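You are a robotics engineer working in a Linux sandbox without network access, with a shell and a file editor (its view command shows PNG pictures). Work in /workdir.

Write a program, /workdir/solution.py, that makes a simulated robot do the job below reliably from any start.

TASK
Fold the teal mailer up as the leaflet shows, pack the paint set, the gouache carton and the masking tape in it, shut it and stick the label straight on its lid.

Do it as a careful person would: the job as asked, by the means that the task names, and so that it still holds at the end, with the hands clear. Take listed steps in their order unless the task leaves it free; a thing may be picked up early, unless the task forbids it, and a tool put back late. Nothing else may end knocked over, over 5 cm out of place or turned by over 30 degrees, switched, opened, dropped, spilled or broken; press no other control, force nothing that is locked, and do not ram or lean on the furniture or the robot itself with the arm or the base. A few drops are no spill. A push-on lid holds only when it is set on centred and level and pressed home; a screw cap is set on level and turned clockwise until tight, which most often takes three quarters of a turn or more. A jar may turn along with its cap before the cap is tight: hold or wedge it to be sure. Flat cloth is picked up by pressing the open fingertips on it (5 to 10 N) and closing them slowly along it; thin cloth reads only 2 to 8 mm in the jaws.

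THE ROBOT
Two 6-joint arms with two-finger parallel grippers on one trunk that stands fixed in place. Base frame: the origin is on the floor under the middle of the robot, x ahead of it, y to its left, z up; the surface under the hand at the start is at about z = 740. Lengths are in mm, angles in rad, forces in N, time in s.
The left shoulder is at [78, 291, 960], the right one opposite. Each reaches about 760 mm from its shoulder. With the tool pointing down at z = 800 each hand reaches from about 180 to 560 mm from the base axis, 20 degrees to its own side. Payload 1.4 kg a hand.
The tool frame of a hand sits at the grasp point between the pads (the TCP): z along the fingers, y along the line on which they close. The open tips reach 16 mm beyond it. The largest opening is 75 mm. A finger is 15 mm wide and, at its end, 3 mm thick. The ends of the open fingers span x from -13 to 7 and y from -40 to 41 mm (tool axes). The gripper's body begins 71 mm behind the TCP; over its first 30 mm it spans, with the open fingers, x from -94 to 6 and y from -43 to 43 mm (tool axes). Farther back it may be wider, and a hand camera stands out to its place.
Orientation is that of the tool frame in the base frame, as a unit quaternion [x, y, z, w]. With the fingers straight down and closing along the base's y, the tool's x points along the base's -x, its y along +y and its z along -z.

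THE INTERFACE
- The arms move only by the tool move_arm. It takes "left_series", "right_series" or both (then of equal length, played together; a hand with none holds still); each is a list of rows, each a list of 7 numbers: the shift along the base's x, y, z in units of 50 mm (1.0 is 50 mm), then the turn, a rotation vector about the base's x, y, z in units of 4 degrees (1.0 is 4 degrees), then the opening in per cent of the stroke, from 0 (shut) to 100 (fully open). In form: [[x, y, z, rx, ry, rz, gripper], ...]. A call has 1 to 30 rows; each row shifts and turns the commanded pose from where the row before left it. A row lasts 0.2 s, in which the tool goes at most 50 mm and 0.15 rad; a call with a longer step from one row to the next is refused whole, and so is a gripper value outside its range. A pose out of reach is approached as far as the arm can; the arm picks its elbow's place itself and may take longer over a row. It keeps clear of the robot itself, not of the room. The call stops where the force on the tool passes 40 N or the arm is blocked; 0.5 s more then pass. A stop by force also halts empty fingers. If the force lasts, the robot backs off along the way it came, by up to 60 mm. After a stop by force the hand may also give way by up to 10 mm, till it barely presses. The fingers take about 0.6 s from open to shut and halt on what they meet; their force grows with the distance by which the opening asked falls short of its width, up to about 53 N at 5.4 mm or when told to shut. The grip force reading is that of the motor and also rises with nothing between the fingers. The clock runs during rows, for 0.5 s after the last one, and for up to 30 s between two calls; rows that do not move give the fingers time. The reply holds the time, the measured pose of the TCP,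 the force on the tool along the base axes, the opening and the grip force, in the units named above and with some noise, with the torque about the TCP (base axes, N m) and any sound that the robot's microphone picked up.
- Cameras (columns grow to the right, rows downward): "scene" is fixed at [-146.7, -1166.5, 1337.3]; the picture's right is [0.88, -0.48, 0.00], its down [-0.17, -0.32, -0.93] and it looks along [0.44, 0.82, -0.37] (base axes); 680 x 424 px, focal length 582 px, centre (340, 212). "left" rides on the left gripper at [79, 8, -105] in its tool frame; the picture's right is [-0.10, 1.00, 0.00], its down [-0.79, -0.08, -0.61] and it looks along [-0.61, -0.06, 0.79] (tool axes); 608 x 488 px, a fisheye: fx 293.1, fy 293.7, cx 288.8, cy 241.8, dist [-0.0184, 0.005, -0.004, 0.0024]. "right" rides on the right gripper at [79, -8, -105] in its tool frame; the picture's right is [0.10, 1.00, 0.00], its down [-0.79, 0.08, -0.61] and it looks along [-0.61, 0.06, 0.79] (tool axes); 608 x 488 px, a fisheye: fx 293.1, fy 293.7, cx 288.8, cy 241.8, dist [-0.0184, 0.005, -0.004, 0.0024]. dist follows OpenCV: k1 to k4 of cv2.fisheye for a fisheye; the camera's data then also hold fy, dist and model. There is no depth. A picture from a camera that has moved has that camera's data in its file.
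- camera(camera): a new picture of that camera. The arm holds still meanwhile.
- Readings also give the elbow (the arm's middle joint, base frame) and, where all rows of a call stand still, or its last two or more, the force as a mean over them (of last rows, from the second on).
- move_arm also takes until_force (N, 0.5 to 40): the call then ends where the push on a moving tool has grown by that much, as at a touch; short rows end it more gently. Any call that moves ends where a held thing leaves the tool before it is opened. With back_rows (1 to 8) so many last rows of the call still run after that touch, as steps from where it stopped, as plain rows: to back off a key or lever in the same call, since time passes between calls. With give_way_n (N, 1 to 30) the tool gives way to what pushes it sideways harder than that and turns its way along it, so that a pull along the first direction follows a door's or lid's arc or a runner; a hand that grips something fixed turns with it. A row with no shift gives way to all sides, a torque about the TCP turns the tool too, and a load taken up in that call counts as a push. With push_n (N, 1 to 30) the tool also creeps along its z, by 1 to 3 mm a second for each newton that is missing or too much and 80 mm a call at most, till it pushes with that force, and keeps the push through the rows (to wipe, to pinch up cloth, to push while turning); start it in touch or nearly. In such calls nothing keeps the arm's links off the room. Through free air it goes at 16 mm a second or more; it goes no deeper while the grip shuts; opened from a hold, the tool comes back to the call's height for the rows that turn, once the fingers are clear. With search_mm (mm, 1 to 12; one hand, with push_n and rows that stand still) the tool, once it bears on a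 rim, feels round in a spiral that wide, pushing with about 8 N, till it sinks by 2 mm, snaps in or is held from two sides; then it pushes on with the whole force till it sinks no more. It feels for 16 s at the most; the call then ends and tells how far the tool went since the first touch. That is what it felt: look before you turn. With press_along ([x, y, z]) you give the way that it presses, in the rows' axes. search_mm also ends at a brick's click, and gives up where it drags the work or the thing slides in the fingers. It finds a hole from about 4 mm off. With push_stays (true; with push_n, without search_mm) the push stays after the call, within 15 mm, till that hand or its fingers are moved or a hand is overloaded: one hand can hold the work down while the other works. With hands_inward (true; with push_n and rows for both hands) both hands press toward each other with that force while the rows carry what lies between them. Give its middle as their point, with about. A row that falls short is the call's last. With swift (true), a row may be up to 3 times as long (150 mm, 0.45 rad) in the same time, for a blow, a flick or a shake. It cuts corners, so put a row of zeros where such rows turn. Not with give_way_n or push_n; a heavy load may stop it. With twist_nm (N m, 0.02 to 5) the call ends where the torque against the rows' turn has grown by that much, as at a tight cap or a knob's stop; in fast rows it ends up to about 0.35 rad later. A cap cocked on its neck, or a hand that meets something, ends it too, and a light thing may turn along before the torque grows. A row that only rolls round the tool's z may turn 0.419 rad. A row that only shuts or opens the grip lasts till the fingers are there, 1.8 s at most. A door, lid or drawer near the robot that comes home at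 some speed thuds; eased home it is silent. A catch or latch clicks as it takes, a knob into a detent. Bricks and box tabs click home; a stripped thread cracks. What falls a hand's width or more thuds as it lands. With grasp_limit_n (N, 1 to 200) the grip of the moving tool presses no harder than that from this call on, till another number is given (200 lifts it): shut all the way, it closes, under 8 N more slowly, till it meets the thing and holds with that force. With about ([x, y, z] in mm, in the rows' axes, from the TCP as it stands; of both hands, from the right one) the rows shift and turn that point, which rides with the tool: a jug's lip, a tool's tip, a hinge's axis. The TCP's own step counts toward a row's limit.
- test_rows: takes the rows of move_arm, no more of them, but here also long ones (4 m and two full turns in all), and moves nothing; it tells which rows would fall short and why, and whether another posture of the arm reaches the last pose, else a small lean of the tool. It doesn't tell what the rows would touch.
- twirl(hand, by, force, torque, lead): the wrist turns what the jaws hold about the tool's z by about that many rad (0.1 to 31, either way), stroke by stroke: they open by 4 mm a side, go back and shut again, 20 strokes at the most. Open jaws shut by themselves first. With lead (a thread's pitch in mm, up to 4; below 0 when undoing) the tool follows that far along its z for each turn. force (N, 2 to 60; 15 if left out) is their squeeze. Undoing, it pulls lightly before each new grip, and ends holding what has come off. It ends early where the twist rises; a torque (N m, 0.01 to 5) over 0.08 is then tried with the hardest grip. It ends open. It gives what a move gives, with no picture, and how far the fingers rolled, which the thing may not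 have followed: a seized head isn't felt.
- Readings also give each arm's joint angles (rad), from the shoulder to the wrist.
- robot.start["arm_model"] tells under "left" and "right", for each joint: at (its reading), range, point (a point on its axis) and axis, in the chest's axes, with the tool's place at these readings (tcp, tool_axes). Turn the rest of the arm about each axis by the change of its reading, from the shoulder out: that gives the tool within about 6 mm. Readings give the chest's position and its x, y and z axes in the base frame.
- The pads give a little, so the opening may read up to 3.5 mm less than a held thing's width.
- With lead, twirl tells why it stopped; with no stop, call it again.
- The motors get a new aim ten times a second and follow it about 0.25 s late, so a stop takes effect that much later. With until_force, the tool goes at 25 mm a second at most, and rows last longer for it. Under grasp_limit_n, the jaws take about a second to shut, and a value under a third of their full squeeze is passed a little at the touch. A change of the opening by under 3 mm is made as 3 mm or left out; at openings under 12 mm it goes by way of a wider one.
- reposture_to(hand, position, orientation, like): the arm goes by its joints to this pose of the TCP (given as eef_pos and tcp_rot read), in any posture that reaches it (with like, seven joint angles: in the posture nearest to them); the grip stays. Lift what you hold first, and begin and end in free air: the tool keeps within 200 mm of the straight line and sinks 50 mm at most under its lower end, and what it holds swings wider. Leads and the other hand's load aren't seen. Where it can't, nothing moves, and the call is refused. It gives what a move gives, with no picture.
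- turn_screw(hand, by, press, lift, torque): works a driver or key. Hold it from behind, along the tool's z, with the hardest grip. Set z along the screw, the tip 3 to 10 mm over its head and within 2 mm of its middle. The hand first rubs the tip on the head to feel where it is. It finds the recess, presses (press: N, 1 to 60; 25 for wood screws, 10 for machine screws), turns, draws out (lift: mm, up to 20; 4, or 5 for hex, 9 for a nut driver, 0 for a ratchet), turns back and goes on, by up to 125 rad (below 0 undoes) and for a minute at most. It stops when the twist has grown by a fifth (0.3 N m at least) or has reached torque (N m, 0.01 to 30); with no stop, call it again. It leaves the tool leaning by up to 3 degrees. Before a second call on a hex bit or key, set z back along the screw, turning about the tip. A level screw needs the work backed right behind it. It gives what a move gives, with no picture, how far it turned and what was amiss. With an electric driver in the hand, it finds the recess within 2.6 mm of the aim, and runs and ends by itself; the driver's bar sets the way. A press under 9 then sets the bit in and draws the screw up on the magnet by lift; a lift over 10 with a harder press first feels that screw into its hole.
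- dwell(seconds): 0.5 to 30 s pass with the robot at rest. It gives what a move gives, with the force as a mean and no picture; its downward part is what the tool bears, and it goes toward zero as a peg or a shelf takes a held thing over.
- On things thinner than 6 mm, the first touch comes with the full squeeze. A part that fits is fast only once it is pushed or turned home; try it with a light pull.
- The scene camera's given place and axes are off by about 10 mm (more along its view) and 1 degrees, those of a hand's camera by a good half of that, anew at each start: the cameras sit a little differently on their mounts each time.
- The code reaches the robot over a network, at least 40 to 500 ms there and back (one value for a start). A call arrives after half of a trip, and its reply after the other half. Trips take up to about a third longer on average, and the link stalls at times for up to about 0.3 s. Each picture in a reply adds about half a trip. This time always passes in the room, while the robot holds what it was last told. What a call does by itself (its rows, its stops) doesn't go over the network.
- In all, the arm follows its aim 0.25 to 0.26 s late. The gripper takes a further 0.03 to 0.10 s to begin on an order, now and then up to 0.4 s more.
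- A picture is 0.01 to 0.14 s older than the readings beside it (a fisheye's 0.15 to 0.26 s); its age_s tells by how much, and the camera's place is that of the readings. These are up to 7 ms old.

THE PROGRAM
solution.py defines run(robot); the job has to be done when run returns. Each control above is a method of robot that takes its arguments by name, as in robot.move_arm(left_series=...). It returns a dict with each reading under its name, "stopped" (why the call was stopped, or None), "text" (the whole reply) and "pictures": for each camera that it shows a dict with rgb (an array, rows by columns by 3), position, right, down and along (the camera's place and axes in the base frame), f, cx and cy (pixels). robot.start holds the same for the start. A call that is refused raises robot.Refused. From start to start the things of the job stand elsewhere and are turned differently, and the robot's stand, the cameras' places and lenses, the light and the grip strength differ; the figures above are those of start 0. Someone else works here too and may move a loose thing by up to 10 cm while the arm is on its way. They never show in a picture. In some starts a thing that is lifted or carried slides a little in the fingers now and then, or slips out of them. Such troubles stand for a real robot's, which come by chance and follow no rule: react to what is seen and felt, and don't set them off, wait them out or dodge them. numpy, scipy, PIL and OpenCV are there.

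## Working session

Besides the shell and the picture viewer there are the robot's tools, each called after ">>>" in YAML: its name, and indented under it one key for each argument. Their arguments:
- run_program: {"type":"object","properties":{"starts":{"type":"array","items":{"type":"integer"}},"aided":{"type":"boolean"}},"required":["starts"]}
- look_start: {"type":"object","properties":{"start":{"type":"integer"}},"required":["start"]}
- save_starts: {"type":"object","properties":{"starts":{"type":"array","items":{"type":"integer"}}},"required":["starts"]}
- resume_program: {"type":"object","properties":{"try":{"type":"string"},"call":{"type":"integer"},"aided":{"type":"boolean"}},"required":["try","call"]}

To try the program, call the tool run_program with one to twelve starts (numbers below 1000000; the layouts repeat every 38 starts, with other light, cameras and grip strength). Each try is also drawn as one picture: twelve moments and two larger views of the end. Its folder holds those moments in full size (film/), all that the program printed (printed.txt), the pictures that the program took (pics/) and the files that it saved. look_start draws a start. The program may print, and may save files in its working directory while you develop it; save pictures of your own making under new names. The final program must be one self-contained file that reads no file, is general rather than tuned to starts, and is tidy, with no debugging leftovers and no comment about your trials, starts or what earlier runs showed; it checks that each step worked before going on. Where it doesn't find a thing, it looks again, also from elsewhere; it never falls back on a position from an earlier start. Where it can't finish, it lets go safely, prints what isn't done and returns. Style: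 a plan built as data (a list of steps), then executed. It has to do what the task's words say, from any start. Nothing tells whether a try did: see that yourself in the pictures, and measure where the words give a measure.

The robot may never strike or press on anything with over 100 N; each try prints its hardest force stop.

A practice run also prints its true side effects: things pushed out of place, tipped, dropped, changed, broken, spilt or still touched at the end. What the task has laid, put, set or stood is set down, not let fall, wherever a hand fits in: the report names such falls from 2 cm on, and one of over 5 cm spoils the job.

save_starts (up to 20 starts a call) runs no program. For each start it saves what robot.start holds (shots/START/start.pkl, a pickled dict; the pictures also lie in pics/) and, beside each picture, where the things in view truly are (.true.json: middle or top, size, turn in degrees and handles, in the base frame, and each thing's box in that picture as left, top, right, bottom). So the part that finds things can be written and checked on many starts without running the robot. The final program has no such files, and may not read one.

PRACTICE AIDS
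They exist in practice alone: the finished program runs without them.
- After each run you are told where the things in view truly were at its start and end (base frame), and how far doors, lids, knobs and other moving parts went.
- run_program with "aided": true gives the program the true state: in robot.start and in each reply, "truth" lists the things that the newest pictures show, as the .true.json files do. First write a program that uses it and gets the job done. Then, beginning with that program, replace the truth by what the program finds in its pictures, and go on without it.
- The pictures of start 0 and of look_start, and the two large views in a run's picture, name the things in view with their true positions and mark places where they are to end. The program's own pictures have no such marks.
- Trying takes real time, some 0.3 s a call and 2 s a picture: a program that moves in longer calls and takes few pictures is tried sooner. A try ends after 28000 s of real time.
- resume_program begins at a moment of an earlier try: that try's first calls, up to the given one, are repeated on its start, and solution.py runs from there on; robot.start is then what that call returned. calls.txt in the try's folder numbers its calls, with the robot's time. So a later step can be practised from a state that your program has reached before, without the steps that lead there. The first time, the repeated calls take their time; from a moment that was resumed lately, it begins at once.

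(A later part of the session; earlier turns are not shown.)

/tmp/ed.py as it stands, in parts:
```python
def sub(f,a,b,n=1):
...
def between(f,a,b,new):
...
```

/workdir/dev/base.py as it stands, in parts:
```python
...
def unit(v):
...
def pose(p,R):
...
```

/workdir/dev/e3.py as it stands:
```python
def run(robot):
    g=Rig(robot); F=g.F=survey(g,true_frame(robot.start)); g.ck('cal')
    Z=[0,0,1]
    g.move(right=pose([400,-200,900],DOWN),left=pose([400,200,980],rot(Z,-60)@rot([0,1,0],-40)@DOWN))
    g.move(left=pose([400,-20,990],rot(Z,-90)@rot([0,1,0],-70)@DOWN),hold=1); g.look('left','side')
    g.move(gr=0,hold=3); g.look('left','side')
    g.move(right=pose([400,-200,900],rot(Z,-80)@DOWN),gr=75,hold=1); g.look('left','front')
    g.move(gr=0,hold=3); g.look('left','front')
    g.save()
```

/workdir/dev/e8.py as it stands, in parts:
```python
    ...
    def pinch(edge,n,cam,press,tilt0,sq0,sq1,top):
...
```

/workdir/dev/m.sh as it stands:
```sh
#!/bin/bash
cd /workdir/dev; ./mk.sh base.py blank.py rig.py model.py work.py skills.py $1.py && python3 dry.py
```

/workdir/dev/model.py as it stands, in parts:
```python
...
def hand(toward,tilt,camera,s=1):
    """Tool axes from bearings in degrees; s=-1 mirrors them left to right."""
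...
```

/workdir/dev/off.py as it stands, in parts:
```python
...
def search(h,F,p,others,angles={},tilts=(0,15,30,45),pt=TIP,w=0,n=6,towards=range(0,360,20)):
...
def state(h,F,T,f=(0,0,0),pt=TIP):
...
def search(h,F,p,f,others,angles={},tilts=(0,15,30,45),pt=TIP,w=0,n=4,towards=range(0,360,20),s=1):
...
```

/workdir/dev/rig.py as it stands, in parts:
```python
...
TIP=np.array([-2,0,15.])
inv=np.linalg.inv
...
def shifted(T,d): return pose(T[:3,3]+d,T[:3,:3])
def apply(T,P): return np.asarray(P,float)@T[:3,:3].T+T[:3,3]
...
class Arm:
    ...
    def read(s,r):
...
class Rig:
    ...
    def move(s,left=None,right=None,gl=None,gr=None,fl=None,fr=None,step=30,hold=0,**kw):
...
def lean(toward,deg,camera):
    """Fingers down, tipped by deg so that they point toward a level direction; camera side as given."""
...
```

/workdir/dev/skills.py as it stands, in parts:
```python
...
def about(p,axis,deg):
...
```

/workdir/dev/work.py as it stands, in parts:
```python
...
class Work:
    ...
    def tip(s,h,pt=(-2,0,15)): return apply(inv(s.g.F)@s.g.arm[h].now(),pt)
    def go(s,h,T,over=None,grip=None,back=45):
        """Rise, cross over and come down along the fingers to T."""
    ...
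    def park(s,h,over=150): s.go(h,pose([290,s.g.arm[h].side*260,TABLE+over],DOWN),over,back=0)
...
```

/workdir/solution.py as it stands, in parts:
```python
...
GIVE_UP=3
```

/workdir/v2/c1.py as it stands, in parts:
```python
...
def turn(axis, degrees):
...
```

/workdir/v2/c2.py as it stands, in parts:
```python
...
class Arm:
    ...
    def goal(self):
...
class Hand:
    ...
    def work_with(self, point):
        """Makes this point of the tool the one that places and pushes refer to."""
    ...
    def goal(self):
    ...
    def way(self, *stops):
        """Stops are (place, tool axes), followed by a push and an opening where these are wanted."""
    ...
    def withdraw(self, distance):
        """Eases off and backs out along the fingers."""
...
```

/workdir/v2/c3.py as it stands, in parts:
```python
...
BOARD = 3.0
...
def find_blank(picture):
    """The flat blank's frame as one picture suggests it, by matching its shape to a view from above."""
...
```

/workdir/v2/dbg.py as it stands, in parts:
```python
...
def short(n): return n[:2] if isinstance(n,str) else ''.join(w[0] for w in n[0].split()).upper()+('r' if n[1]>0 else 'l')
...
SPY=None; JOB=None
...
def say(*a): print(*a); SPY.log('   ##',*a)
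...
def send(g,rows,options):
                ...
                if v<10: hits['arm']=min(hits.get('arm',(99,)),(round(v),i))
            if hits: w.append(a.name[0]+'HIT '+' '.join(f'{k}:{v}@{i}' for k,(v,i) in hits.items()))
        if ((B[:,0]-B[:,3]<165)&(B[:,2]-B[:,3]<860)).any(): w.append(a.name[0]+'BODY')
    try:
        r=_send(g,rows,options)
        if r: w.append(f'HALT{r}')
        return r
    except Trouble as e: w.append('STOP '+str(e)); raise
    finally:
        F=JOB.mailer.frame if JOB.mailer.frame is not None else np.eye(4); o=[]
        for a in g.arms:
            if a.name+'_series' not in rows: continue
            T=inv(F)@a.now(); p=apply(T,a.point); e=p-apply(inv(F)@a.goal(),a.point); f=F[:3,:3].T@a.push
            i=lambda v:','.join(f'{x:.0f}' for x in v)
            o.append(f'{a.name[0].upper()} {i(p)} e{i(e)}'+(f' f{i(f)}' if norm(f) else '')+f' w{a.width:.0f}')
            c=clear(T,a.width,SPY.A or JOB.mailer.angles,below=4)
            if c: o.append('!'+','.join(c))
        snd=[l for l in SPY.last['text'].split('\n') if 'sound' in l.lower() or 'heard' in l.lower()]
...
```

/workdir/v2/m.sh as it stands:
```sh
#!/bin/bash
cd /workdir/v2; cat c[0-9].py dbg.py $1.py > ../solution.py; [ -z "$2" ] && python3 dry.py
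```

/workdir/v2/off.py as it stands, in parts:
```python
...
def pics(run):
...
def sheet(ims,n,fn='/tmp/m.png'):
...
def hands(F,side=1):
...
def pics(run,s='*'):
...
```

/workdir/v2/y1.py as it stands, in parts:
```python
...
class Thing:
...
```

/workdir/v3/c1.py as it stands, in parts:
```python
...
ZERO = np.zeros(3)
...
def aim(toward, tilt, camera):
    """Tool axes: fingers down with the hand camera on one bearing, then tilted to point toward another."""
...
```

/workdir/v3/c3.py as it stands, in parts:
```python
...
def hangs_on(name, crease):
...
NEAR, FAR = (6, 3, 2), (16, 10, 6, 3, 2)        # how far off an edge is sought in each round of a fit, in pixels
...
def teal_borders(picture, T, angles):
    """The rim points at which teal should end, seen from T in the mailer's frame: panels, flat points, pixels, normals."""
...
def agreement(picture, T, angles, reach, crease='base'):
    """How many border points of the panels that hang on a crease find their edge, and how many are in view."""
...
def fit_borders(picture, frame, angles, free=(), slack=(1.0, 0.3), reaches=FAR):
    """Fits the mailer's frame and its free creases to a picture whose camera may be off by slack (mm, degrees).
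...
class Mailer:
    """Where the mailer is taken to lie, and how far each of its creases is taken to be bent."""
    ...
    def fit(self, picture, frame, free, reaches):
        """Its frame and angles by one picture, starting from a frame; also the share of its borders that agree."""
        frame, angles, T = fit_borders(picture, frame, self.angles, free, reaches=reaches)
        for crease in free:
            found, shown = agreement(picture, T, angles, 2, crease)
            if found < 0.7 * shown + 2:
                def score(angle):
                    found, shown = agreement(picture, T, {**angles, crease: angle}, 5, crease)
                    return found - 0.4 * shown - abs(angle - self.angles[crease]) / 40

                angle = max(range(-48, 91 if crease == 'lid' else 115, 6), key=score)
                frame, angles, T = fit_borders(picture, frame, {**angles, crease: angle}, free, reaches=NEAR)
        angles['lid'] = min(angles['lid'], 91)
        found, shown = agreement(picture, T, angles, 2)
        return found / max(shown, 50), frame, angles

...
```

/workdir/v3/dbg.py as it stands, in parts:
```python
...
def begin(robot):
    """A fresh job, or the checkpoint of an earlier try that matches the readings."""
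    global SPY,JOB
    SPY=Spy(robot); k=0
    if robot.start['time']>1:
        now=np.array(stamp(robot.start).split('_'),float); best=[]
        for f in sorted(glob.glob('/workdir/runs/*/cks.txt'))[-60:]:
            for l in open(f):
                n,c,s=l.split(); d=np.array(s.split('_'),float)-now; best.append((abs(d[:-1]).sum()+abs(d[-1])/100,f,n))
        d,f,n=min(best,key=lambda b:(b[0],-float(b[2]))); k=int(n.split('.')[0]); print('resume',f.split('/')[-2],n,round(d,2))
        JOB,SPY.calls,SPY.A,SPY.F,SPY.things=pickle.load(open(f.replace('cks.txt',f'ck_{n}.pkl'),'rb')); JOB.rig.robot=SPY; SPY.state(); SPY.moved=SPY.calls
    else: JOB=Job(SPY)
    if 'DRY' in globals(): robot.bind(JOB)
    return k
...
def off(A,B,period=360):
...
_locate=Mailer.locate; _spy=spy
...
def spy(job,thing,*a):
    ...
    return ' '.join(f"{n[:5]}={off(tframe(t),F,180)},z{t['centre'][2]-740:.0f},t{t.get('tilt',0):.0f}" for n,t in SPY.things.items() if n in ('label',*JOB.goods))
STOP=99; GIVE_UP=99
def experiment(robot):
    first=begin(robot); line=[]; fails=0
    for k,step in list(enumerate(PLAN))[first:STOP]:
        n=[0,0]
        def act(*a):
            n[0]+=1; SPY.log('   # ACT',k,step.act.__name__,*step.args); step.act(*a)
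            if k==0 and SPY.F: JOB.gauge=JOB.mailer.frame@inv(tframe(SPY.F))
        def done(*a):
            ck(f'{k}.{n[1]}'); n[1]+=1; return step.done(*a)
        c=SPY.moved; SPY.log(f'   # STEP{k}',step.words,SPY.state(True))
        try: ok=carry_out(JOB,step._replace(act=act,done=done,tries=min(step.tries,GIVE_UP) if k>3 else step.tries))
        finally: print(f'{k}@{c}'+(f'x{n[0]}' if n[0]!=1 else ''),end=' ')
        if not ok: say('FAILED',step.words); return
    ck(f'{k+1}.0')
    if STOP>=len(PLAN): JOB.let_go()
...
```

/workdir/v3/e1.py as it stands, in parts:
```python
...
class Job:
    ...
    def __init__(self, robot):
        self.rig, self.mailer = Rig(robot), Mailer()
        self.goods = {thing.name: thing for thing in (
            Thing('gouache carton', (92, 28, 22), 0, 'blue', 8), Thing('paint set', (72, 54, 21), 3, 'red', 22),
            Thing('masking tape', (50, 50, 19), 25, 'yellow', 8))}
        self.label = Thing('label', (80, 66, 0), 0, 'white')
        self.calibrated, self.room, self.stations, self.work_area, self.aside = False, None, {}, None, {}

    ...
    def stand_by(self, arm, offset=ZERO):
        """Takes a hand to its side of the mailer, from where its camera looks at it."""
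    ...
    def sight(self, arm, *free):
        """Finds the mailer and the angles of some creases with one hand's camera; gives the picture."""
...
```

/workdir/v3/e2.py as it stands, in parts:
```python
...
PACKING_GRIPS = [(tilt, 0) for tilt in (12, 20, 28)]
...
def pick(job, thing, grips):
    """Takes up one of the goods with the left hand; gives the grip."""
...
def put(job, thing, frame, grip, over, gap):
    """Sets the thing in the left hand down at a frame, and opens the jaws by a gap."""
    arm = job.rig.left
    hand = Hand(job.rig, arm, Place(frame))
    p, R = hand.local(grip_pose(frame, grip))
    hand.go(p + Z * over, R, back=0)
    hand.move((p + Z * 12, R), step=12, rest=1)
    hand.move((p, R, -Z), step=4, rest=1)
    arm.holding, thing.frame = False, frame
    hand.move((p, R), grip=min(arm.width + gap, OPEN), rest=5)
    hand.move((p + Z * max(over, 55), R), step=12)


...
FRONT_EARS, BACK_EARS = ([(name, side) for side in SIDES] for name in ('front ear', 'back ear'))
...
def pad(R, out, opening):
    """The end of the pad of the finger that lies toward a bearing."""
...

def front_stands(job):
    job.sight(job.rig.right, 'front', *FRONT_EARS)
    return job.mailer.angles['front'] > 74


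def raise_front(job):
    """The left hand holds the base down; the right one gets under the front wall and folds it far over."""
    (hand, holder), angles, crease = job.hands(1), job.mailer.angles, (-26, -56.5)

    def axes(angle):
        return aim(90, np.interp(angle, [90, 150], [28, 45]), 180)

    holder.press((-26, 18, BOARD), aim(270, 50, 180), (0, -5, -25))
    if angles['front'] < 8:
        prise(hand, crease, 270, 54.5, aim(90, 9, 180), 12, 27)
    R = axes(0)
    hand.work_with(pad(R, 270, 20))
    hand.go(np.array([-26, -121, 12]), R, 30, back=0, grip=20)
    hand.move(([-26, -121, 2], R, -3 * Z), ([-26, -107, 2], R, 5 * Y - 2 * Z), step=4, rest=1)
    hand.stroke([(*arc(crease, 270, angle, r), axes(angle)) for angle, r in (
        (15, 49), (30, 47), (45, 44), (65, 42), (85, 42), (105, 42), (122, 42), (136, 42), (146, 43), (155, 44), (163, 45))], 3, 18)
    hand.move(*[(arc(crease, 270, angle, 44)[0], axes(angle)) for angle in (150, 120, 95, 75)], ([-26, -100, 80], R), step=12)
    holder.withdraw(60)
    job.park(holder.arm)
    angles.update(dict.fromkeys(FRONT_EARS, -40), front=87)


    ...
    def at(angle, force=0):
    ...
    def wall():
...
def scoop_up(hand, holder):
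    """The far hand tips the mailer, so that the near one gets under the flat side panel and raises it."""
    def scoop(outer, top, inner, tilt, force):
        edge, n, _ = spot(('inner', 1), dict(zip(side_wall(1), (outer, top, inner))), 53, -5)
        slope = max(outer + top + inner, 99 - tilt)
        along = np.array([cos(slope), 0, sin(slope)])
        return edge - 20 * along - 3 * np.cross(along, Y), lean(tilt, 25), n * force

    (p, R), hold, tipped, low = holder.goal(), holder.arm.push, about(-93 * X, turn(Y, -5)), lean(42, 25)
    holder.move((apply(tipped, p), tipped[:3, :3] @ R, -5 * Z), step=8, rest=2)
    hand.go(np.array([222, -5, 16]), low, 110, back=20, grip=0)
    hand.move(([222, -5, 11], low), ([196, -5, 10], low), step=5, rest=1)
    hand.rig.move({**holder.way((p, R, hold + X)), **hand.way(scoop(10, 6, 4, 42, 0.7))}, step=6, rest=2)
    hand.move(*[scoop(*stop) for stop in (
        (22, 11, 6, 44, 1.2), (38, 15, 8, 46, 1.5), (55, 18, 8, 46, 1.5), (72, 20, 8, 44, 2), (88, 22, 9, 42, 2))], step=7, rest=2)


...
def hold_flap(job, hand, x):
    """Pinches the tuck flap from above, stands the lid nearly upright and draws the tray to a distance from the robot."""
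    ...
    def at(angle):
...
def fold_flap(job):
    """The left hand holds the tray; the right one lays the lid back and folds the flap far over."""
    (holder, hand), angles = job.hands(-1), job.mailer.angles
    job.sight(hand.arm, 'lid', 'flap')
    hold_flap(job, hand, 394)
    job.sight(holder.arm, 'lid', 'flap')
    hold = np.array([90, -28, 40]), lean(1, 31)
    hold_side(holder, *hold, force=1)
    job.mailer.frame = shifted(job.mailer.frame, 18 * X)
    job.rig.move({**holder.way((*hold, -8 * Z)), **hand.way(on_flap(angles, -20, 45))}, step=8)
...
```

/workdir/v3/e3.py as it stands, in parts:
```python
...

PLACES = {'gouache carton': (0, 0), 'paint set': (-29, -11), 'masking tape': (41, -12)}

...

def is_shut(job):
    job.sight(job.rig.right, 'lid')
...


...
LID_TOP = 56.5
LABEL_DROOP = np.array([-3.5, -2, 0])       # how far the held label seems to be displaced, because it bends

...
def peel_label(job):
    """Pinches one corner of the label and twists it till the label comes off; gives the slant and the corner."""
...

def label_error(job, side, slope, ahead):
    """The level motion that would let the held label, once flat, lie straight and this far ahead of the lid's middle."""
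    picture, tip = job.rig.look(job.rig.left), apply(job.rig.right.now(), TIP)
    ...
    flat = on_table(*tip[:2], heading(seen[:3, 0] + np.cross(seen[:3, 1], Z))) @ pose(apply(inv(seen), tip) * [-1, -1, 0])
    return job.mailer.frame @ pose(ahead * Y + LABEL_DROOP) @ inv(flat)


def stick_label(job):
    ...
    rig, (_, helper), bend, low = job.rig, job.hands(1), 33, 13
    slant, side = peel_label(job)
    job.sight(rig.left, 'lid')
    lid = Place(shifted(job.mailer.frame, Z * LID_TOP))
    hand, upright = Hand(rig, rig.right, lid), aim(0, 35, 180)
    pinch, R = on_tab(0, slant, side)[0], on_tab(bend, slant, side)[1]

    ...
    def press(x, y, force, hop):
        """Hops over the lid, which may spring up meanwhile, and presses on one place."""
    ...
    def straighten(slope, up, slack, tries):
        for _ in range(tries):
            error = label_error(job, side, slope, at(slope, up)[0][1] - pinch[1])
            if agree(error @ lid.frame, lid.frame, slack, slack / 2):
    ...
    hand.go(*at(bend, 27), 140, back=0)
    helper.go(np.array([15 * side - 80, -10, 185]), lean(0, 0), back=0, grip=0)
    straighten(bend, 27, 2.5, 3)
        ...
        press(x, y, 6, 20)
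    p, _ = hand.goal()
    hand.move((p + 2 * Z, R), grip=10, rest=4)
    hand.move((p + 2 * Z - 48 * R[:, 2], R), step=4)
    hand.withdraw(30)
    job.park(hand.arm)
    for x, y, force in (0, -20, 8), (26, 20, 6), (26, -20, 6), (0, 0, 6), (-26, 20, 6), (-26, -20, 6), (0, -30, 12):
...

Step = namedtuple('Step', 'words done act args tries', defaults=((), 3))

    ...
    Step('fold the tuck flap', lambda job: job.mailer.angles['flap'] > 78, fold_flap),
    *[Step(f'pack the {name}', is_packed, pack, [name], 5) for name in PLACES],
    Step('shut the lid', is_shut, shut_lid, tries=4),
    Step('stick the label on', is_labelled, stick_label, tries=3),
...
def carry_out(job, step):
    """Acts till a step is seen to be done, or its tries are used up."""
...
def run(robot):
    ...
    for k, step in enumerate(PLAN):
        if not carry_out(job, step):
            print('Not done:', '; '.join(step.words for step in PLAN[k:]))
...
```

```bash
cd /workdir/v3 && cat > /tmp/e.py <<'EOF'
from ed import *
# label
sub('e3.py',"np.array([-3.5, -2, 0]) ","np.array([-3.5, -1, 0]) ")
sub('e3.py','def label_error(job, side, slope, ahead):\n    """The level motion that would let the held label, once flat, lie straight and this far ahead of the lid\'s middle."""',
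 'def label_error(job, side, slope):\n    """The level motion that would let the held label, once flat, lie straight in the middle of the lid."""')
sub('e3.py',"pose(ahead * Y + LABEL_DROOP)","pose(LABEL_DROOP)")
sub('e3.py',"label_error(job, side, slope, at(slope, up)[0][1] - pinch[1])","label_error(job, side, slope)")
sub('e3.py',"    slant, side = peel_label(job)\n","    slant, side = job.label_grip = job.label_grip or peel_label(job)\n")
sub('e3.py',"aim(0, 35, 180)\n    pinch","aim(11 * (side - 1), 35, 180)\n    pinch")
sub('e3.py',"np.array([15 * side - 80, -10, 185])","np.array([10 * side - 75, 7 - 17 * side, 185])")
sub('e3.py',"    p, _ = hand.goal()\n    hand.move((p + 2 * Z, R), grip=10","    p, job.label_grip = hand.goal()[0], None\n    hand.move((p + 2 * Z, R), grip=10")
sub('e1.py',"        self.label = Thing('label', (80, 66, 0), 0, 'white')\n","        self.label, self.label_grip = Thing('label', (80, 66, 0), 0, 'white'), None\n")
# scoop, flap, front wall
sub('e2.py',"""about(-93 * X, turn(Y, -5)), lean(42, 25)
""","""about(-93 * X, turn(Y, -5)), lean(29, 25)
""")
sub('e2.py',"hold, tipped, low = ","hold, tipped, steep = ")
sub('e2.py',"""16]), low, 110, back=20, grip=0)
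    hand.move(([222, -5, 11], low), ([196, -5, 10], low), step=5, rest=1)""","""16]), steep, 110, back=20, grip=0)
    hand.move(([222, -5, 11], steep), ([196, -5, 10], lean(42, 25)), step=5, rest=1)""")
sub('e2.py',"hold_flap(job, hand, 394)","hold_flap(job, hand, 400)")
sub('e2.py',"shifted(job.mailer.frame, 18 * X)","shifted(job.mailer.frame, 13 * X)")
sub('e2.py',"pad(R, 270, 20))","pad(R, 270, 29))")
sub('e2.py',"R, 30, back=0, grip=20)","R, 30, back=0, grip=29)")
sub('e2.py',"return job.mailer.angles['front'] > 74","return 74 < job.mailer.angles['front'] < 110")
between('c3.py',"                def score(angle):","        angles['lid'] = min","""                def score(guess):
                    found, shown = agreement(picture, T, guess, 5, crease)
                    return found - 0.4 * shown - sum(abs(guess[name] - self.angles[name]) for name in free) / 40

                flat = {name: 0 for name in free if name != crease and hangs_on(name, crease) and angles[name] < -8}
                guesses = [{**angles, **more, crease: angle} for more in ([{}, flat] if flat else [{}])
                           for angle in range(-48, 91 if crease == 'lid' else 115, 6)]
                frame, angles, T = fit_borders(picture, frame, max(guesses, key=score), free, reaches=NEAR)
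""")
# packing
sub('e2.py',"""    hand.move((p + Z * 12, R), step=12, rest=1)
    hand.move((p, R, -Z), step=4, rest=1)
""","""    hand.move((p + Z * 26, R), step=12, rest=1)
    p[:2] -= 0.8 * (hand.tip() - p)[:2]
    hand.move((p + Z * 10, R), (p, R, -Z), step=8, rest=1)
""")
between('e3.py',"PLACES = ","def is_shut",'''PLACES = {'gouache carton': (1, 0), 'paint set': (-27, -12), 'masking tape': (43, -12)}


def in_tray(job, thing):
    """Where in the mailer's frame one of the goods lies, if it lies in the tray."""
    p = apply(inv(job.mailer.frame), thing.frame[:3, 3])
    return p if (np.abs(p[:2]) < [85, 56]).all() else None


def is_packed(job, name):
    """Looks whether one of the goods lies in the tray."""
    thing = job.goods[name]
    if in_tray(job, thing) is not None and not any(spy(job, thing, job.sight(arm, 'lid'), BOARD) for arm in job.rig.arms[::-1]):
        search(job, job.rig.left, [thing])
    return in_tray(job, thing) is not None


def pack(job, name):
    """Sets one of the goods in the tray; the carton is then pushed up to the back wall."""
    thing, (_, hand) = job.goods[name], job.hands(1)
    job.stand_by(job.rig.right)
    grip = pick(job, thing, PACKING_GRIPS)
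    R, porch = aim(0, grip[0], 180), np.array([-230, -20, 48])
    hand.work_with(TIP)
    hand.go(porch, R, back=0)
    job.sight(job.rig.right, 'lid')
    put(job, thing, job.mailer.frame @ pose([*PLACES[name], BOARD]), grip, 74, 7)
    if name == 'gouache carton':
        R = turn(X, 12) @ aim(0, 12, 180)
        hand.go(np.array([0, -24, 80]), R, back=0, grip=0)
        hand.move(([0, -24, 12], R), step=12)
        hand.move(([0, 22, 12], R), step=5, rest=2)
        hand.move(([0, -22, 14], R), ([0, -22, 90], R), step=12)
    hand.go(porch + 60 * Z, R, back=0)


def astray(job, name):
    """The shift that takes a packed thing from under a wing, or the carton out of the others' way; zero if none is needed."""
    thing = job.goods[name]
    p = in_tray(job, thing)
    if p is None:
        return ZERO
    beyond, before = abs(p[0]) + thing.size[0] / 2 - 69, (41 - p[1]) * (name == 'gouache carton')
    return np.array([-np.sign(p[0]) * beyond * (beyond > 8), before * (before > 7), 0])


def settle(job, name):
    """Drags a packed thing by its top to where it is out of the way."""
    thing, (_, hand), shift, R = job.goods[name], job.hands(1), astray(job, name), turn(X, 12) @ aim(0, 12, 180)
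    p = np.r_[in_tray(job, thing)[:2], BOARD + thing.size[2]] - 19 * X * thing.round
    hand.press(p, R, -3 * Z)
    hand.move((p + shift, R, 2 * unit(shift) - 4 * Z), step=3, rest=2)
    hand.move((p + shift, R), (p + shift + 80 * Z, R), step=12)
    job.stand_by(hand.arm)
    is_packed(job, name)


''')
sub('e3.py',"Step = namedtuple('Step', 'words done act args tries', defaults=((), 3))","Step = namedtuple('Step', 'words done act args tries vital', defaults=((), 3, True))")
sub('e3.py',"    *[Step(f'pack the {name}', is_packed, pack, [name], 5) for name in PLACES],\n","""    *[step for name in PLACES for step in (
        Step(f'pack the {name}', is_packed, pack, [name], tries=5),
        Step(f'settle the {name}', lambda job, name: not astray(job, name).any(), settle, [name], tries=2, vital=False))],
""")
sub('e3.py',"        if not carry_out(job, step):","        if not carry_out(job, step) and step.vital:")
sub('dbg.py',"if not ok: say('FAILED',step.words); return","if not ok and step.vital: say('FAILED',step.words); return")
sub('dbg.py',"finally: print(f'{k}@{c}'+(f'x{n[0]}' if n[0]!=1 else ''),end=' ')","finally:\n            if n[0]: print(f'{k}@{c}'+(f'x{n[0]}' if n[0]!=1 else ''),end=' ')")
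sub('dbg.py',"JOB.rig.robot=SPY; SPY.state(); SPY.moved=SPY.calls\n","""JOB.rig.robot=SPY; SPY.state(); SPY.moved=SPY.calls
        if not hasattr(JOB,'label_grip'): JOB.label_grip=None; k={18:19,19:21,20:23,21:24,22:25}.get(k,k)-BACK
""")
sub('dbg.py',"STOP=99; GIVE_UP=99","STOP=99; GIVE_UP=99; BACK=0")
EOF
PYTHONPATH=. python3 /tmp/e.py; cat > /tmp/t.py <<'EOF'
exec(open('/workdir/v3/off.py').read())
for s,calls,free in (9,[143],['front',*FRONT_EARS]),:
    for d in pics(150,s):
        if d['call'] in calls:
            m=Mailer(); m.frame=d['frame']; m.angles=d['angles']; t=time.time(); ok=_locate(m,d['p'],free); print(ok,[(short(n),round(m.angles[n]),round(d['A'][n])) for n in free],time.time()-t)
EOF
python3 /tmp/t.py; ./m.sh 'GIVE_UP=3' && (./d.sh 9 > /tmp/a.txt & ./d.sh 10 > /tmp/b.txt; wait; cat /tmp/a.txt /tmp/b.txt)
```

```text
0@0 1@0 2@13x2 3@37x2 4@64 5@95 6@130 7@143 8@162 9@181 11@247 13@279 14@291 15@314 16@337 17@363 18@383x2 19@397 21@412 23@427 24@454 END 493 t1026  
 S0 S1 S2 S3 S4 S5 S6 S7 S8 S9 S10 S11 S12 S13 S14 S15 S16 S17 S18 S19 S20 S21 S22 S23 S24 458 rBODY3 S25 

0@0 1@0 2@13x2 3@37 4@54 5@85 6@120 7@133 8@152 9@171 11@237 13@269 14@281 15@304 16@327 17@353 18@372x2 19@386 21@401 23@416 24@443 END 482 t996  
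 S0 S1 S2 S3 S4 S5 S6 S7 S8 S9 S10 S11 S12 S13 S14 S15 S16 S17 S18 S19 S20 S21 S22 S23 S24 462 GAP57/1 S25 
```

```bash
cd /workdir/v3 && sed -i 's/\[143\]/[144]/' /tmp/t.py && python3 /tmp/t.py; sed -n '/ACT 24/,/^465/p' /tmp/dry/10/trace.txt | cut -c1-100
```

```text
True [('fr', 131, 56), ('FEr', -11, 0), ('FEl', -8, 0)] 2.891883373260498
   # ACT 24 _stick
445 R 301,-62,165 e0,0,0 w0 | 
447 R 190,-108,103 e0,0,0 w44 | 
448 R 209,-87,82 e0,0,0 w44 | 
449 R 209,-87,82 e0,0,0 w0 | 
450 R 209,-87,108 e0,0,0 w0 | 
451 R 209,-87,142 e0,0,0 w0 | 
453 R -26,-17,114 e0,0,0 w0 | 
454 L -85,24,185 e0,0,0 w0 | 
455 R -26,-22,72 e0,0,0 w0 | 
456 L -50,18,110 e0,0,0 w0 | 
457 L 24,18,59 e0,0,0 f0,0,-6 w0 | 
458 L -0,22,59 e0,0,0 f0,0,-6 w0 | 
459 R -26,-22,74 e0,0,0 w10 | 
460 R -42,-60,99 e0,0,0 w10 | 
461 R -53,-83,114 e0,0,0 w10 | 
462 R 317,-187,205 e0,0,0 w10 |  GAP57/1
463 L -0,-20,60 e0,0,0 f0,0,-8 w0 | 
464 L 26,20,59 e-0,-0,-0 f0,0,-6 w0 | 
465 L 26,-20,60 e0,0,0 f0,0,-6 w0 | 
```

```bash
cd /workdir/v3 && cat > /tmp/t.py <<'EOF'
exec(open('/workdir/v3/off.py').read())
d=[d for d in pics(150,9) if d['call']==144][0]; p=d['p']; free=['front',*FRONT_EARS]
m=Mailer(); m.frame=d['frame']; m.angles=dict(d['angles'])
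for reaches in NEAR,FAR:
    s,F,A=m.fit(p,m.frame,free,reaches); print(s,F[:3,3],[round(A[n]) for n in free])
F0=find_blank(p); s,F,A=m.fit(p,F0,free,FAR); print(F0[:3,3],s,F[:3,3],[round(A[n]) for n in free])
T=inv(F)@p.pose
for a in 42,48,54,60,66,108,114,131: print(a,agreement(p,T,{**A,'front':a,FRONT_EARS[0]:0,FRONT_EARS[1]:0},5,'front'),end=' ')
im=p.rgb.copy()
for a,c in ((A,(255,0,0)),({'front':56},(255,255,0))):
    for u in teal_borders(p,T,a)[2]: cv2.circle(im,tuple(np.int32(u)),1,c,-1)
sheet([im],1)
EOF
python3 /tmp/t.py
```

```text
0.9173725214674153 [393.4   9.6 740. ] [131, -11, -8]
0.9162141008753769 [393.5   9.7 740. ] [131, -9, -9]
[398.  16. 740.] 0.9163273345783388 [393.5   9.7 740. ] [129, -13, -8]
42 (np.float64(0.0), np.int64(7)) 48 (np.float64(0.6927041254086362), np.int64(3)) 54 (np.float64(0.0), np.int64(0)) 60 (np.float64(15.743000203305193), np.int64(41)) 66 (np.float64(19.820023670448645), np.int64(76)) 108 (np.float64(15.893886248562902), np.int64(38)) 114 (np.float64(16.509860599062826), np.int64(21)) 131 (np.float64(14.086402864976572), np.int64(18)) 
```

View /tmp/m.png

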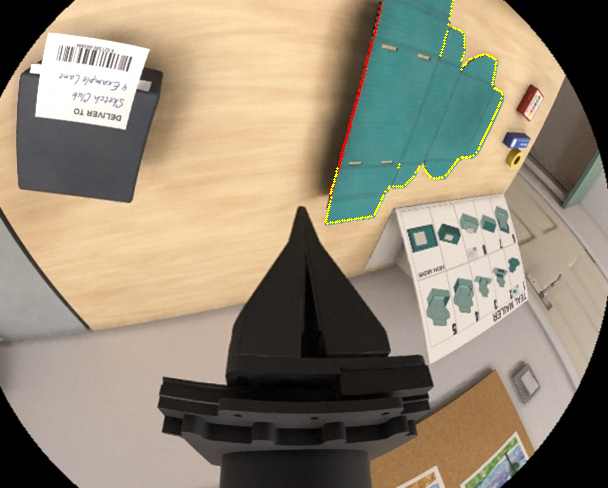

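```bash
cd /workdir/v3 && cat > /tmp/e.py <<'EOF'
from ed import *
between('c3.py',"                def score(guess):","        angles['lid'] = min","""                def score(angle):
                    found, shown = agreement(picture, T, {**angles, crease: angle}, 5, crease)
                    return found - 0.4 * shown - abs(angle - self.angles[crease]) / 40

                angle = max(range(-48, 91 if crease == 'lid' else 115, 6), key=score)
                frame, angles, T = fit_borders(picture, frame, {**angles, crease: angle}, free, reaches=NEAR)
""")
sub('e2.py',"""def front_stands(job):
""","""def front_stands(job):
    \"\"\"Looks whether the front wall is upright; half raised, it is seen edge on and passes for one that is folded over.\"\"\"
""")
sub('e2.py',"['front'] < 110","['front'] < 104")
sub('e3.py',"""    hand.withdraw(30)
    job.park(hand.arm)""","""    hand.move((p - 70 * R[:, 2] + 70 * X, R))
    job.park(hand.arm)""")
EOF
PYTHONPATH=. python3 /tmp/e.py; ./m.sh 'GIVE_UP=3' && (./d.sh 20 > /tmp/a.txt & ./d.sh 10 > /tmp/b.txt; wait; cat /tmp/a.txt /tmp/b.txt); grep -h -A1 "^1[0-9][0-9] R" ../runs/150*/trace.txt | grep -o "SEE.* fr=[0-9]*/[89][0-9]" | grep -o "fr=.*" | tr '\n' ' '
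```

```text
0@0 1@0 2@13x3 3@49x2 4@77 5@108 6@143 7@156 8@175 9@194 11@260 13@292 14@304 15@327 16@350 17@376 18@395x2 19@409 21@424 23@439 24@466 END 505 t1042  
 S0 S1 S2 S3 S4 S5 S6 S7 S8 S9 S10 S11 S12 S13 S14 S15 S16 S17 S18 S19 S20 S21 S22 S23 S24 S25 

0@0 1@0 2@13x2 3@37 4@54 5@85 6@120 7@133 8@152 9@171 11@237 13@269 14@281 15@304 16@327 17@353 18@372x2 19@386 21@401 23@416 24@443 END 482 t997  
 S0 S1 S2 S3 S4 S5 S6 S7 S8 S9 S10 S11 S12 S13 S14 S15 S16 S17 S18 S19 S20 S21 S22 S23 S24 S25 
```

>>> run_program:
  starts: [12,14,17,18,19,20,23,24,28,29,47,86]
  aided: true

```text
start 12: the program ran to its end; ended at 1318 s after 574 calls; force stops 0; side effects: none; picture: runs/151_start12/film.png
truly, at the start (base frame, mm): teal mailer middle [341.0, -79.0, 741.0], turned -76.0 degrees; paint set middle [486.0, 316.0, 750.0], turned -20.0 degrees; teal mailer inside top [345.0, -78.0, 743.0], turned -76.0 degrees; gouache carton middle [497.0, 199.0, 751.0], turned -59.0 degrees; masking tape middle [398.0, 152.0, 749.0], turned 3.0 degrees; label middle [447.0, -337.0, 815.0], turned -80.0 degrees; teal mailer left inner wall middle [299.0, 98.0, 741.0], turned to 0.0 degrees (shut 90.0, open 0.0); teal mailer left wall top middle [306.0, 68.0, 741.0], turned to 0.0 degrees (shut 90.0, open 0.0); teal mailer left outer wall middle [313.0, 38.0, 741.0], turned to -0.0 degrees (shut 90.0, open 0.0); teal mailer front wall middle [260.0, -99.0, 741.0], turned to 0.0 degrees (shut 90.0, open 0.0); teal mailer right front ear middle [288.0, -210.0, 741.0], turned to -0.0 degrees (shut 90.0, open 0.0); teal mailer right outer wall middle [370.0, -197.0, 741.0], turned to -0.0 degrees (shut 90.0, open 0.0); teal mailer left back ear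 middle [395.0, 52.0, 741.0], turned to 0.0 degrees (shut 90.0, open 0.0); teal mailer right wall top middle [377.0, -227.0, 741.0], turned to 0.0 degrees (shut 90.0, open 0.0); teal mailer left front ear middle [234.0, 13.0, 741.0], turned to -0.0 degrees (shut 90.0, open 0.0); teal mailer right inner wall middle [384.0, -256.0, 741.0], turned to 0.0 degrees (shut 90.0, open 0.0)
truly, at the end (base frame, mm): teal mailer middle [323.0, 9.0, 741.0], turned -107.0 degrees; paint set middle [331.0, 46.0, 753.0], turned -109.0 degrees; gouache carton middle [363.0, 1.0, 754.0], turned -107.0 degrees; masking tape middle [308.0, -26.0, 752.0], turned -118.0 degrees; label middle [447.0, -337.0, 815.0], turned -80.0 degrees; teal mailer right lid wing middle [307.0, -73.0, 834.0], turned to 87.2 degrees (shut 90.0, open 0.0); teal mailer right wall top middle [296.0, -77.0, 797.0], turned to 80.6 degrees (shut 90.0, open 0.0); teal mailer tuck flap middle [301.0, 16.0, 880.0], turned to 84.5 degrees (shut 90.0, open 0.0); teal mailer right outer wall middle [295.0, -80.0, 769.0], turned to 89.6 degrees (shut 90.0, open 0.0); teal mailer right inner wall middle [297.0, -73.0, 771.0], turned to 98.5 degrees (shut 90.0, open 0.0); teal mailer lid middle [349.0, 1.0, 843.0], turned to 30.0 degrees (shut 90.0, open 0.0); teal mailer back wall middle [376.0, -7.0, 769.0], turned to 91.3 degrees (shut 90.0, open 0.0); teal mailer front wall middle [269.0, 26.0, 769.0], turned to 90.1 degrees (shut 90.0, open 0.0); teal mailer left lid wing middle [356.0, 86.0, 834.0], turned to 87.4 degrees (shut 90.0, open 0.0); teal mailer left wall top middle [350.0, 95.0, 797.0], turned to 82.1 degrees (shut 90.0, open 0.0); teal mailer left outer wall middle [351.0, 98.0, 769.0], turned to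 89.5 degrees (shut 90.0, open 0.0)
truly, parts that move: teal mailer left inner wall turns from 90 (shut) to 0 (open) degrees: 0 at the start, -0.2 to 100.5 on the way, 97.1 at the end; teal mailer left wall top turns from 90 (shut) to 0 (open) degrees: 0 at the start, -0.3 to 99 on the way, 82.1 at the end; teal mailer left outer wall turns from 90 (shut) to 0 (open) degrees: -0 at the start, -1.3 to 90.5 on the way, 89.5 at the end; teal mailer front wall turns from 90 (shut) to 0 (open) degrees: 0 at the start, 0 to 160.7 on the way, 90.1 at the end; teal mailer right front ear turns from 90 (shut) to 0 (open) degrees: -0 at the start, -77 to 172 on the way, 89.5 at the end; teal mailer right outer wall turns from 90 (shut) to 0 (open) degrees: -0 at the start, -1.3 to 90.6 on the way, 89.6 at the end; teal mailer left back ear turns from 90 (shut) to 0 (open) degrees: 0 at the start, -5.2 to 167.4 on the way, 89.5 at the end; teal mailer right wall top turns from 90 (shut) to 0 (open) degrees: 0 at the start, -0.5 to 95.5 on the way, 80.6 at the end
0@0 1@41 2@54x3 3@92 raise the front wall: the pad slid off the edge
4@111x2 5@167 6@204 7@217 8@236 9@255 10@308 11@318 13@353 14@365 15@388 16@411 17@439 19@457 21@472 shut the lid: a panel is caught
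shut the lid: the left arm is held back by the robot itself
shut the lid: the left arm is held back by the robot itself
23@487x3 FAILED shut the lid
END 574 t1318 Il=97 Tl=82 Ol=90 fr=90 FEr=90 Or=90 BEl=90 Tr=81 FEl=90 Ir=98 ba=91 Wl=87 li=30 BEr=90 Wr=87 fl=84 @=(323,9,741,-107,0) paint=-38,-3,-2,z13,t0 gouac=-4,41,0,z14,t0 maski=38,-4,-11,z12,t0 label=295,220,27,z75,t0

start 14: the program ran to its end; ended at 1359 s after 549 calls; force stops 0; side effects: none; picture: runs/151_start14/film.png
truly, at the start (base frame, mm): teal mailer middle [400.0, -90.0, 741.0], turned 50.0 degrees; paint set middle [394.0, 337.0, 750.0], turned -12.0 degrees; teal mailer inside top [397.0, -88.0, 743.0], turned 50.0 degrees; gouache carton middle [291.0, 214.0, 751.0], turned -11.0 degrees; masking tape middle [406.0, 233.0, 749.0], turned -64.0 degrees; label middle [545.0, -421.0, 815.0], turned -80.0 degrees; teal mailer right lid wing middle [337.0, 96.0, 741.0], turned to 0.0 degrees (shut 90.0, open 0.0); teal mailer left back ear middle [263.0, -125.0, 741.0], turned to 0.0 degrees (shut 90.0, open 0.0); teal mailer left outer wall middle [322.0, -183.0, 741.0], turned to -0.0 degrees (shut 90.0, open 0.0); teal mailer left wall top middle [302.0, -206.0, 741.0], turned to 0.0 degrees (shut 90.0, open 0.0); teal mailer back wall middle [335.0, -36.0, 741.0], turned to -0.0 degrees (shut 90.0, open 0.0); teal mailer left inner wall middle [282.0, -230.0, 741.0], turned to 0.0 degrees (shut 90.0, open 0.0); teal mailer tuck flap middle [212.0, 68.0, 741.0], turned to -0.0 degrees (shut 90.0, open 0.0); teal mailer lid middle [272.0, 17.0, 741.0], turned to -0.0 degrees (shut 90.0, open 0.0); teal mailer left lid wing middle [206.0, -60.0, 741.0], turned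 to 0.0 degrees (shut 90.0, open 0.0); teal mailer right back ear middle [410.0, 51.0, 741.0], turned to 0.0 degrees (shut 90.0, open 0.0)
truly, at the end (base frame, mm): label middle [387.0, -7.0, 796.0], turned -87.0 degrees; teal mailer right wall top middle [394.0, -96.0, 797.0], turned to 80.4 degrees (shut 90.0, open 0.0); teal mailer left wall top middle [382.0, 84.0, 797.0], turned to 82.5 degrees (shut 90.0, open 0.0); teal mailer right outer wall middle [394.0, -99.0, 769.0], turned to 89.6 degrees (shut 90.0, open 0.0); teal mailer right inner wall middle [393.0, -92.0, 771.0], turned to 98.7 degrees (shut 90.0, open 0.0); teal mailer right lid wing middle [393.0, -88.0, 774.0], turned to 88.9 degrees (shut 90.0, open 0.0); teal mailer left outer wall middle [382.0, 88.0, 769.0], turned to 89.5 degrees (shut 90.0, open 0.0); teal mailer left inner wall middle [382.0, 80.0, 770.0], turned to 96.7 degrees (shut 90.0, open 0.0); teal mailer left lid wing middle [383.0, 76.0, 774.0], turned to 88.9 degrees (shut 90.0, open 0.0); teal mailer front wall middle [331.0, -9.0, 769.0], turned to 89.3 degrees (shut 90.0, open 0.0); teal mailer tuck flap middle [334.0, -9.0, 768.0], turned to 88.3 degrees (shut 90.0, open 0.0); teal mailer lid middle [388.0, -6.0, 794.0], turned to 91.2 degrees (shut 90.0, open 0.0); label feeder middle [595.0, -412.0, 777.0], turned -80.0 degrees; sienna watercolour pan middle [343.0, -658.0, 752.0], turned -91.0 degrees; teal mailer back wall middle [444.0, -2.0, 769.0], turned to 91.1 degrees (shut 90.0, open 0.0); lime watercolour pan middle [407.0, -657.0, 752.0], turned -84.0 degrees
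truly, parts that move: teal mailer right lid wing turns from 90 (shut) to 0 (open) degrees: 0 at the start, 0 to 157.7 on the way, 88.9 at the end; teal mailer left back ear turns from 90 (shut) to 0 (open) degrees: 0 at the start, -13.2 to 172 on the way, 89.5 at the end; teal mailer left outer wall turns from 90 (shut) to 0 (open) degrees: -0 at the start, -1.1 to 90.5 on the way, 89.5 at the end; teal mailer left wall top turns from 90 (shut) to 0 (open) degrees: 0 at the start, -0.2 to 99.2 on the way, 82.5 at the end; teal mailer back wall turns from 90 (shut) to 0 (open) degrees: -0 at the start, -0 to 141 on the way, 91.1 at the end; teal mailer left inner wall turns from 90 (shut) to 0 (open) degrees: 0 at the start, -0.1 to 105.1 on the way, 96.7 at the end; teal mailer tuck flap turns from 90 (shut) to 0 (open) degrees: -0 at the start, -1.5 to 147.1 on the way, 88.3 at the end; teal mailer lid turns from 90 (shut) to 0 (open) degrees: -0 at the start, -62.3 to 91.3 on the way, 91.2 at the end
0@0 1@41 2@54x3 3@90x2 4@118 5@152 6@189 7@202 8@221 9@240 11@288 13@323 14@335 15@358 16@381 17@409 19@427 21@442 23@457 24@502 END 549 t1358 Wr=89 BEl=90 Ol=90 Tl=82 ba=91 Il=97 fl=88 li=91 Wl=89 BEr=90 FEl=90 Or=90 Tr=80 Ir=99 fr=89 FEr=90 @=(388,-6,741,-86,0) paint=-32,-10,-2,z13,t0 gouac=2,40,0,z14,t0 maski=38,-11,-63,z12,t0 label=1,-1,-1,z56,t2

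start 17: the program ran to its end; ended at 1177 s after 554 calls; force stops 0; side effects: none; picture: runs/151_start17/film.png
truly, at the start (base frame, mm): teal mailer middle [473.0, -176.0, 741.0], turned 29.0 degrees; paint set middle [318.0, 186.0, 750.0], turned -60.0 degrees; teal mailer inside top [471.0, -172.0, 743.0], turned 29.0 degrees; gouache carton middle [483.0, 159.0, 751.0], turned -123.0 degrees; masking tape middle [488.0, 296.0, 749.0], turned -81.0 degrees; label middle [433.0, -482.0, 815.0], turned -120.0 degrees; teal mailer left back ear middle [333.0, -159.0, 741.0], turned to 0.0 degrees (shut 90.0, open 0.0); teal mailer left outer wall middle [368.0, -235.0, 741.0], turned to -0.0 degrees (shut 90.0, open 0.0); teal mailer left wall top middle [341.0, -250.0, 741.0], turned to 0.0 degrees (shut 90.0, open 0.0); teal mailer left inner wall middle [314.0, -265.0, 741.0], turned to 0.0 degrees (shut 90.0, open 0.0); teal mailer left lid wing middle [303.0, -79.0, 741.0], turned to 0.0 degrees (shut 90.0, open 0.0); teal mailer left front ear middle [414.0, -304.0, 741.0], turned to -0.0 degrees (shut 90.0, open 0.0); teal mailer back wall middle [432.0, -102.0, 741.0], turned to -0.0 degrees (shut 90.0, open 0.0); teal mailer lid middle [392.0, -30.0, 741.0], turned to -0.0 degrees (shut 90.0, open 0.0); teal mailer front wall middle [514.0, -249.0, 741.0], turned to 0.0 degrees (shut 90.0, open 0.0); teal mailer tuck flap middle [354.0, 38.0, 741.0], turned to -0.0 degrees (shut 90.0, open 0.0)
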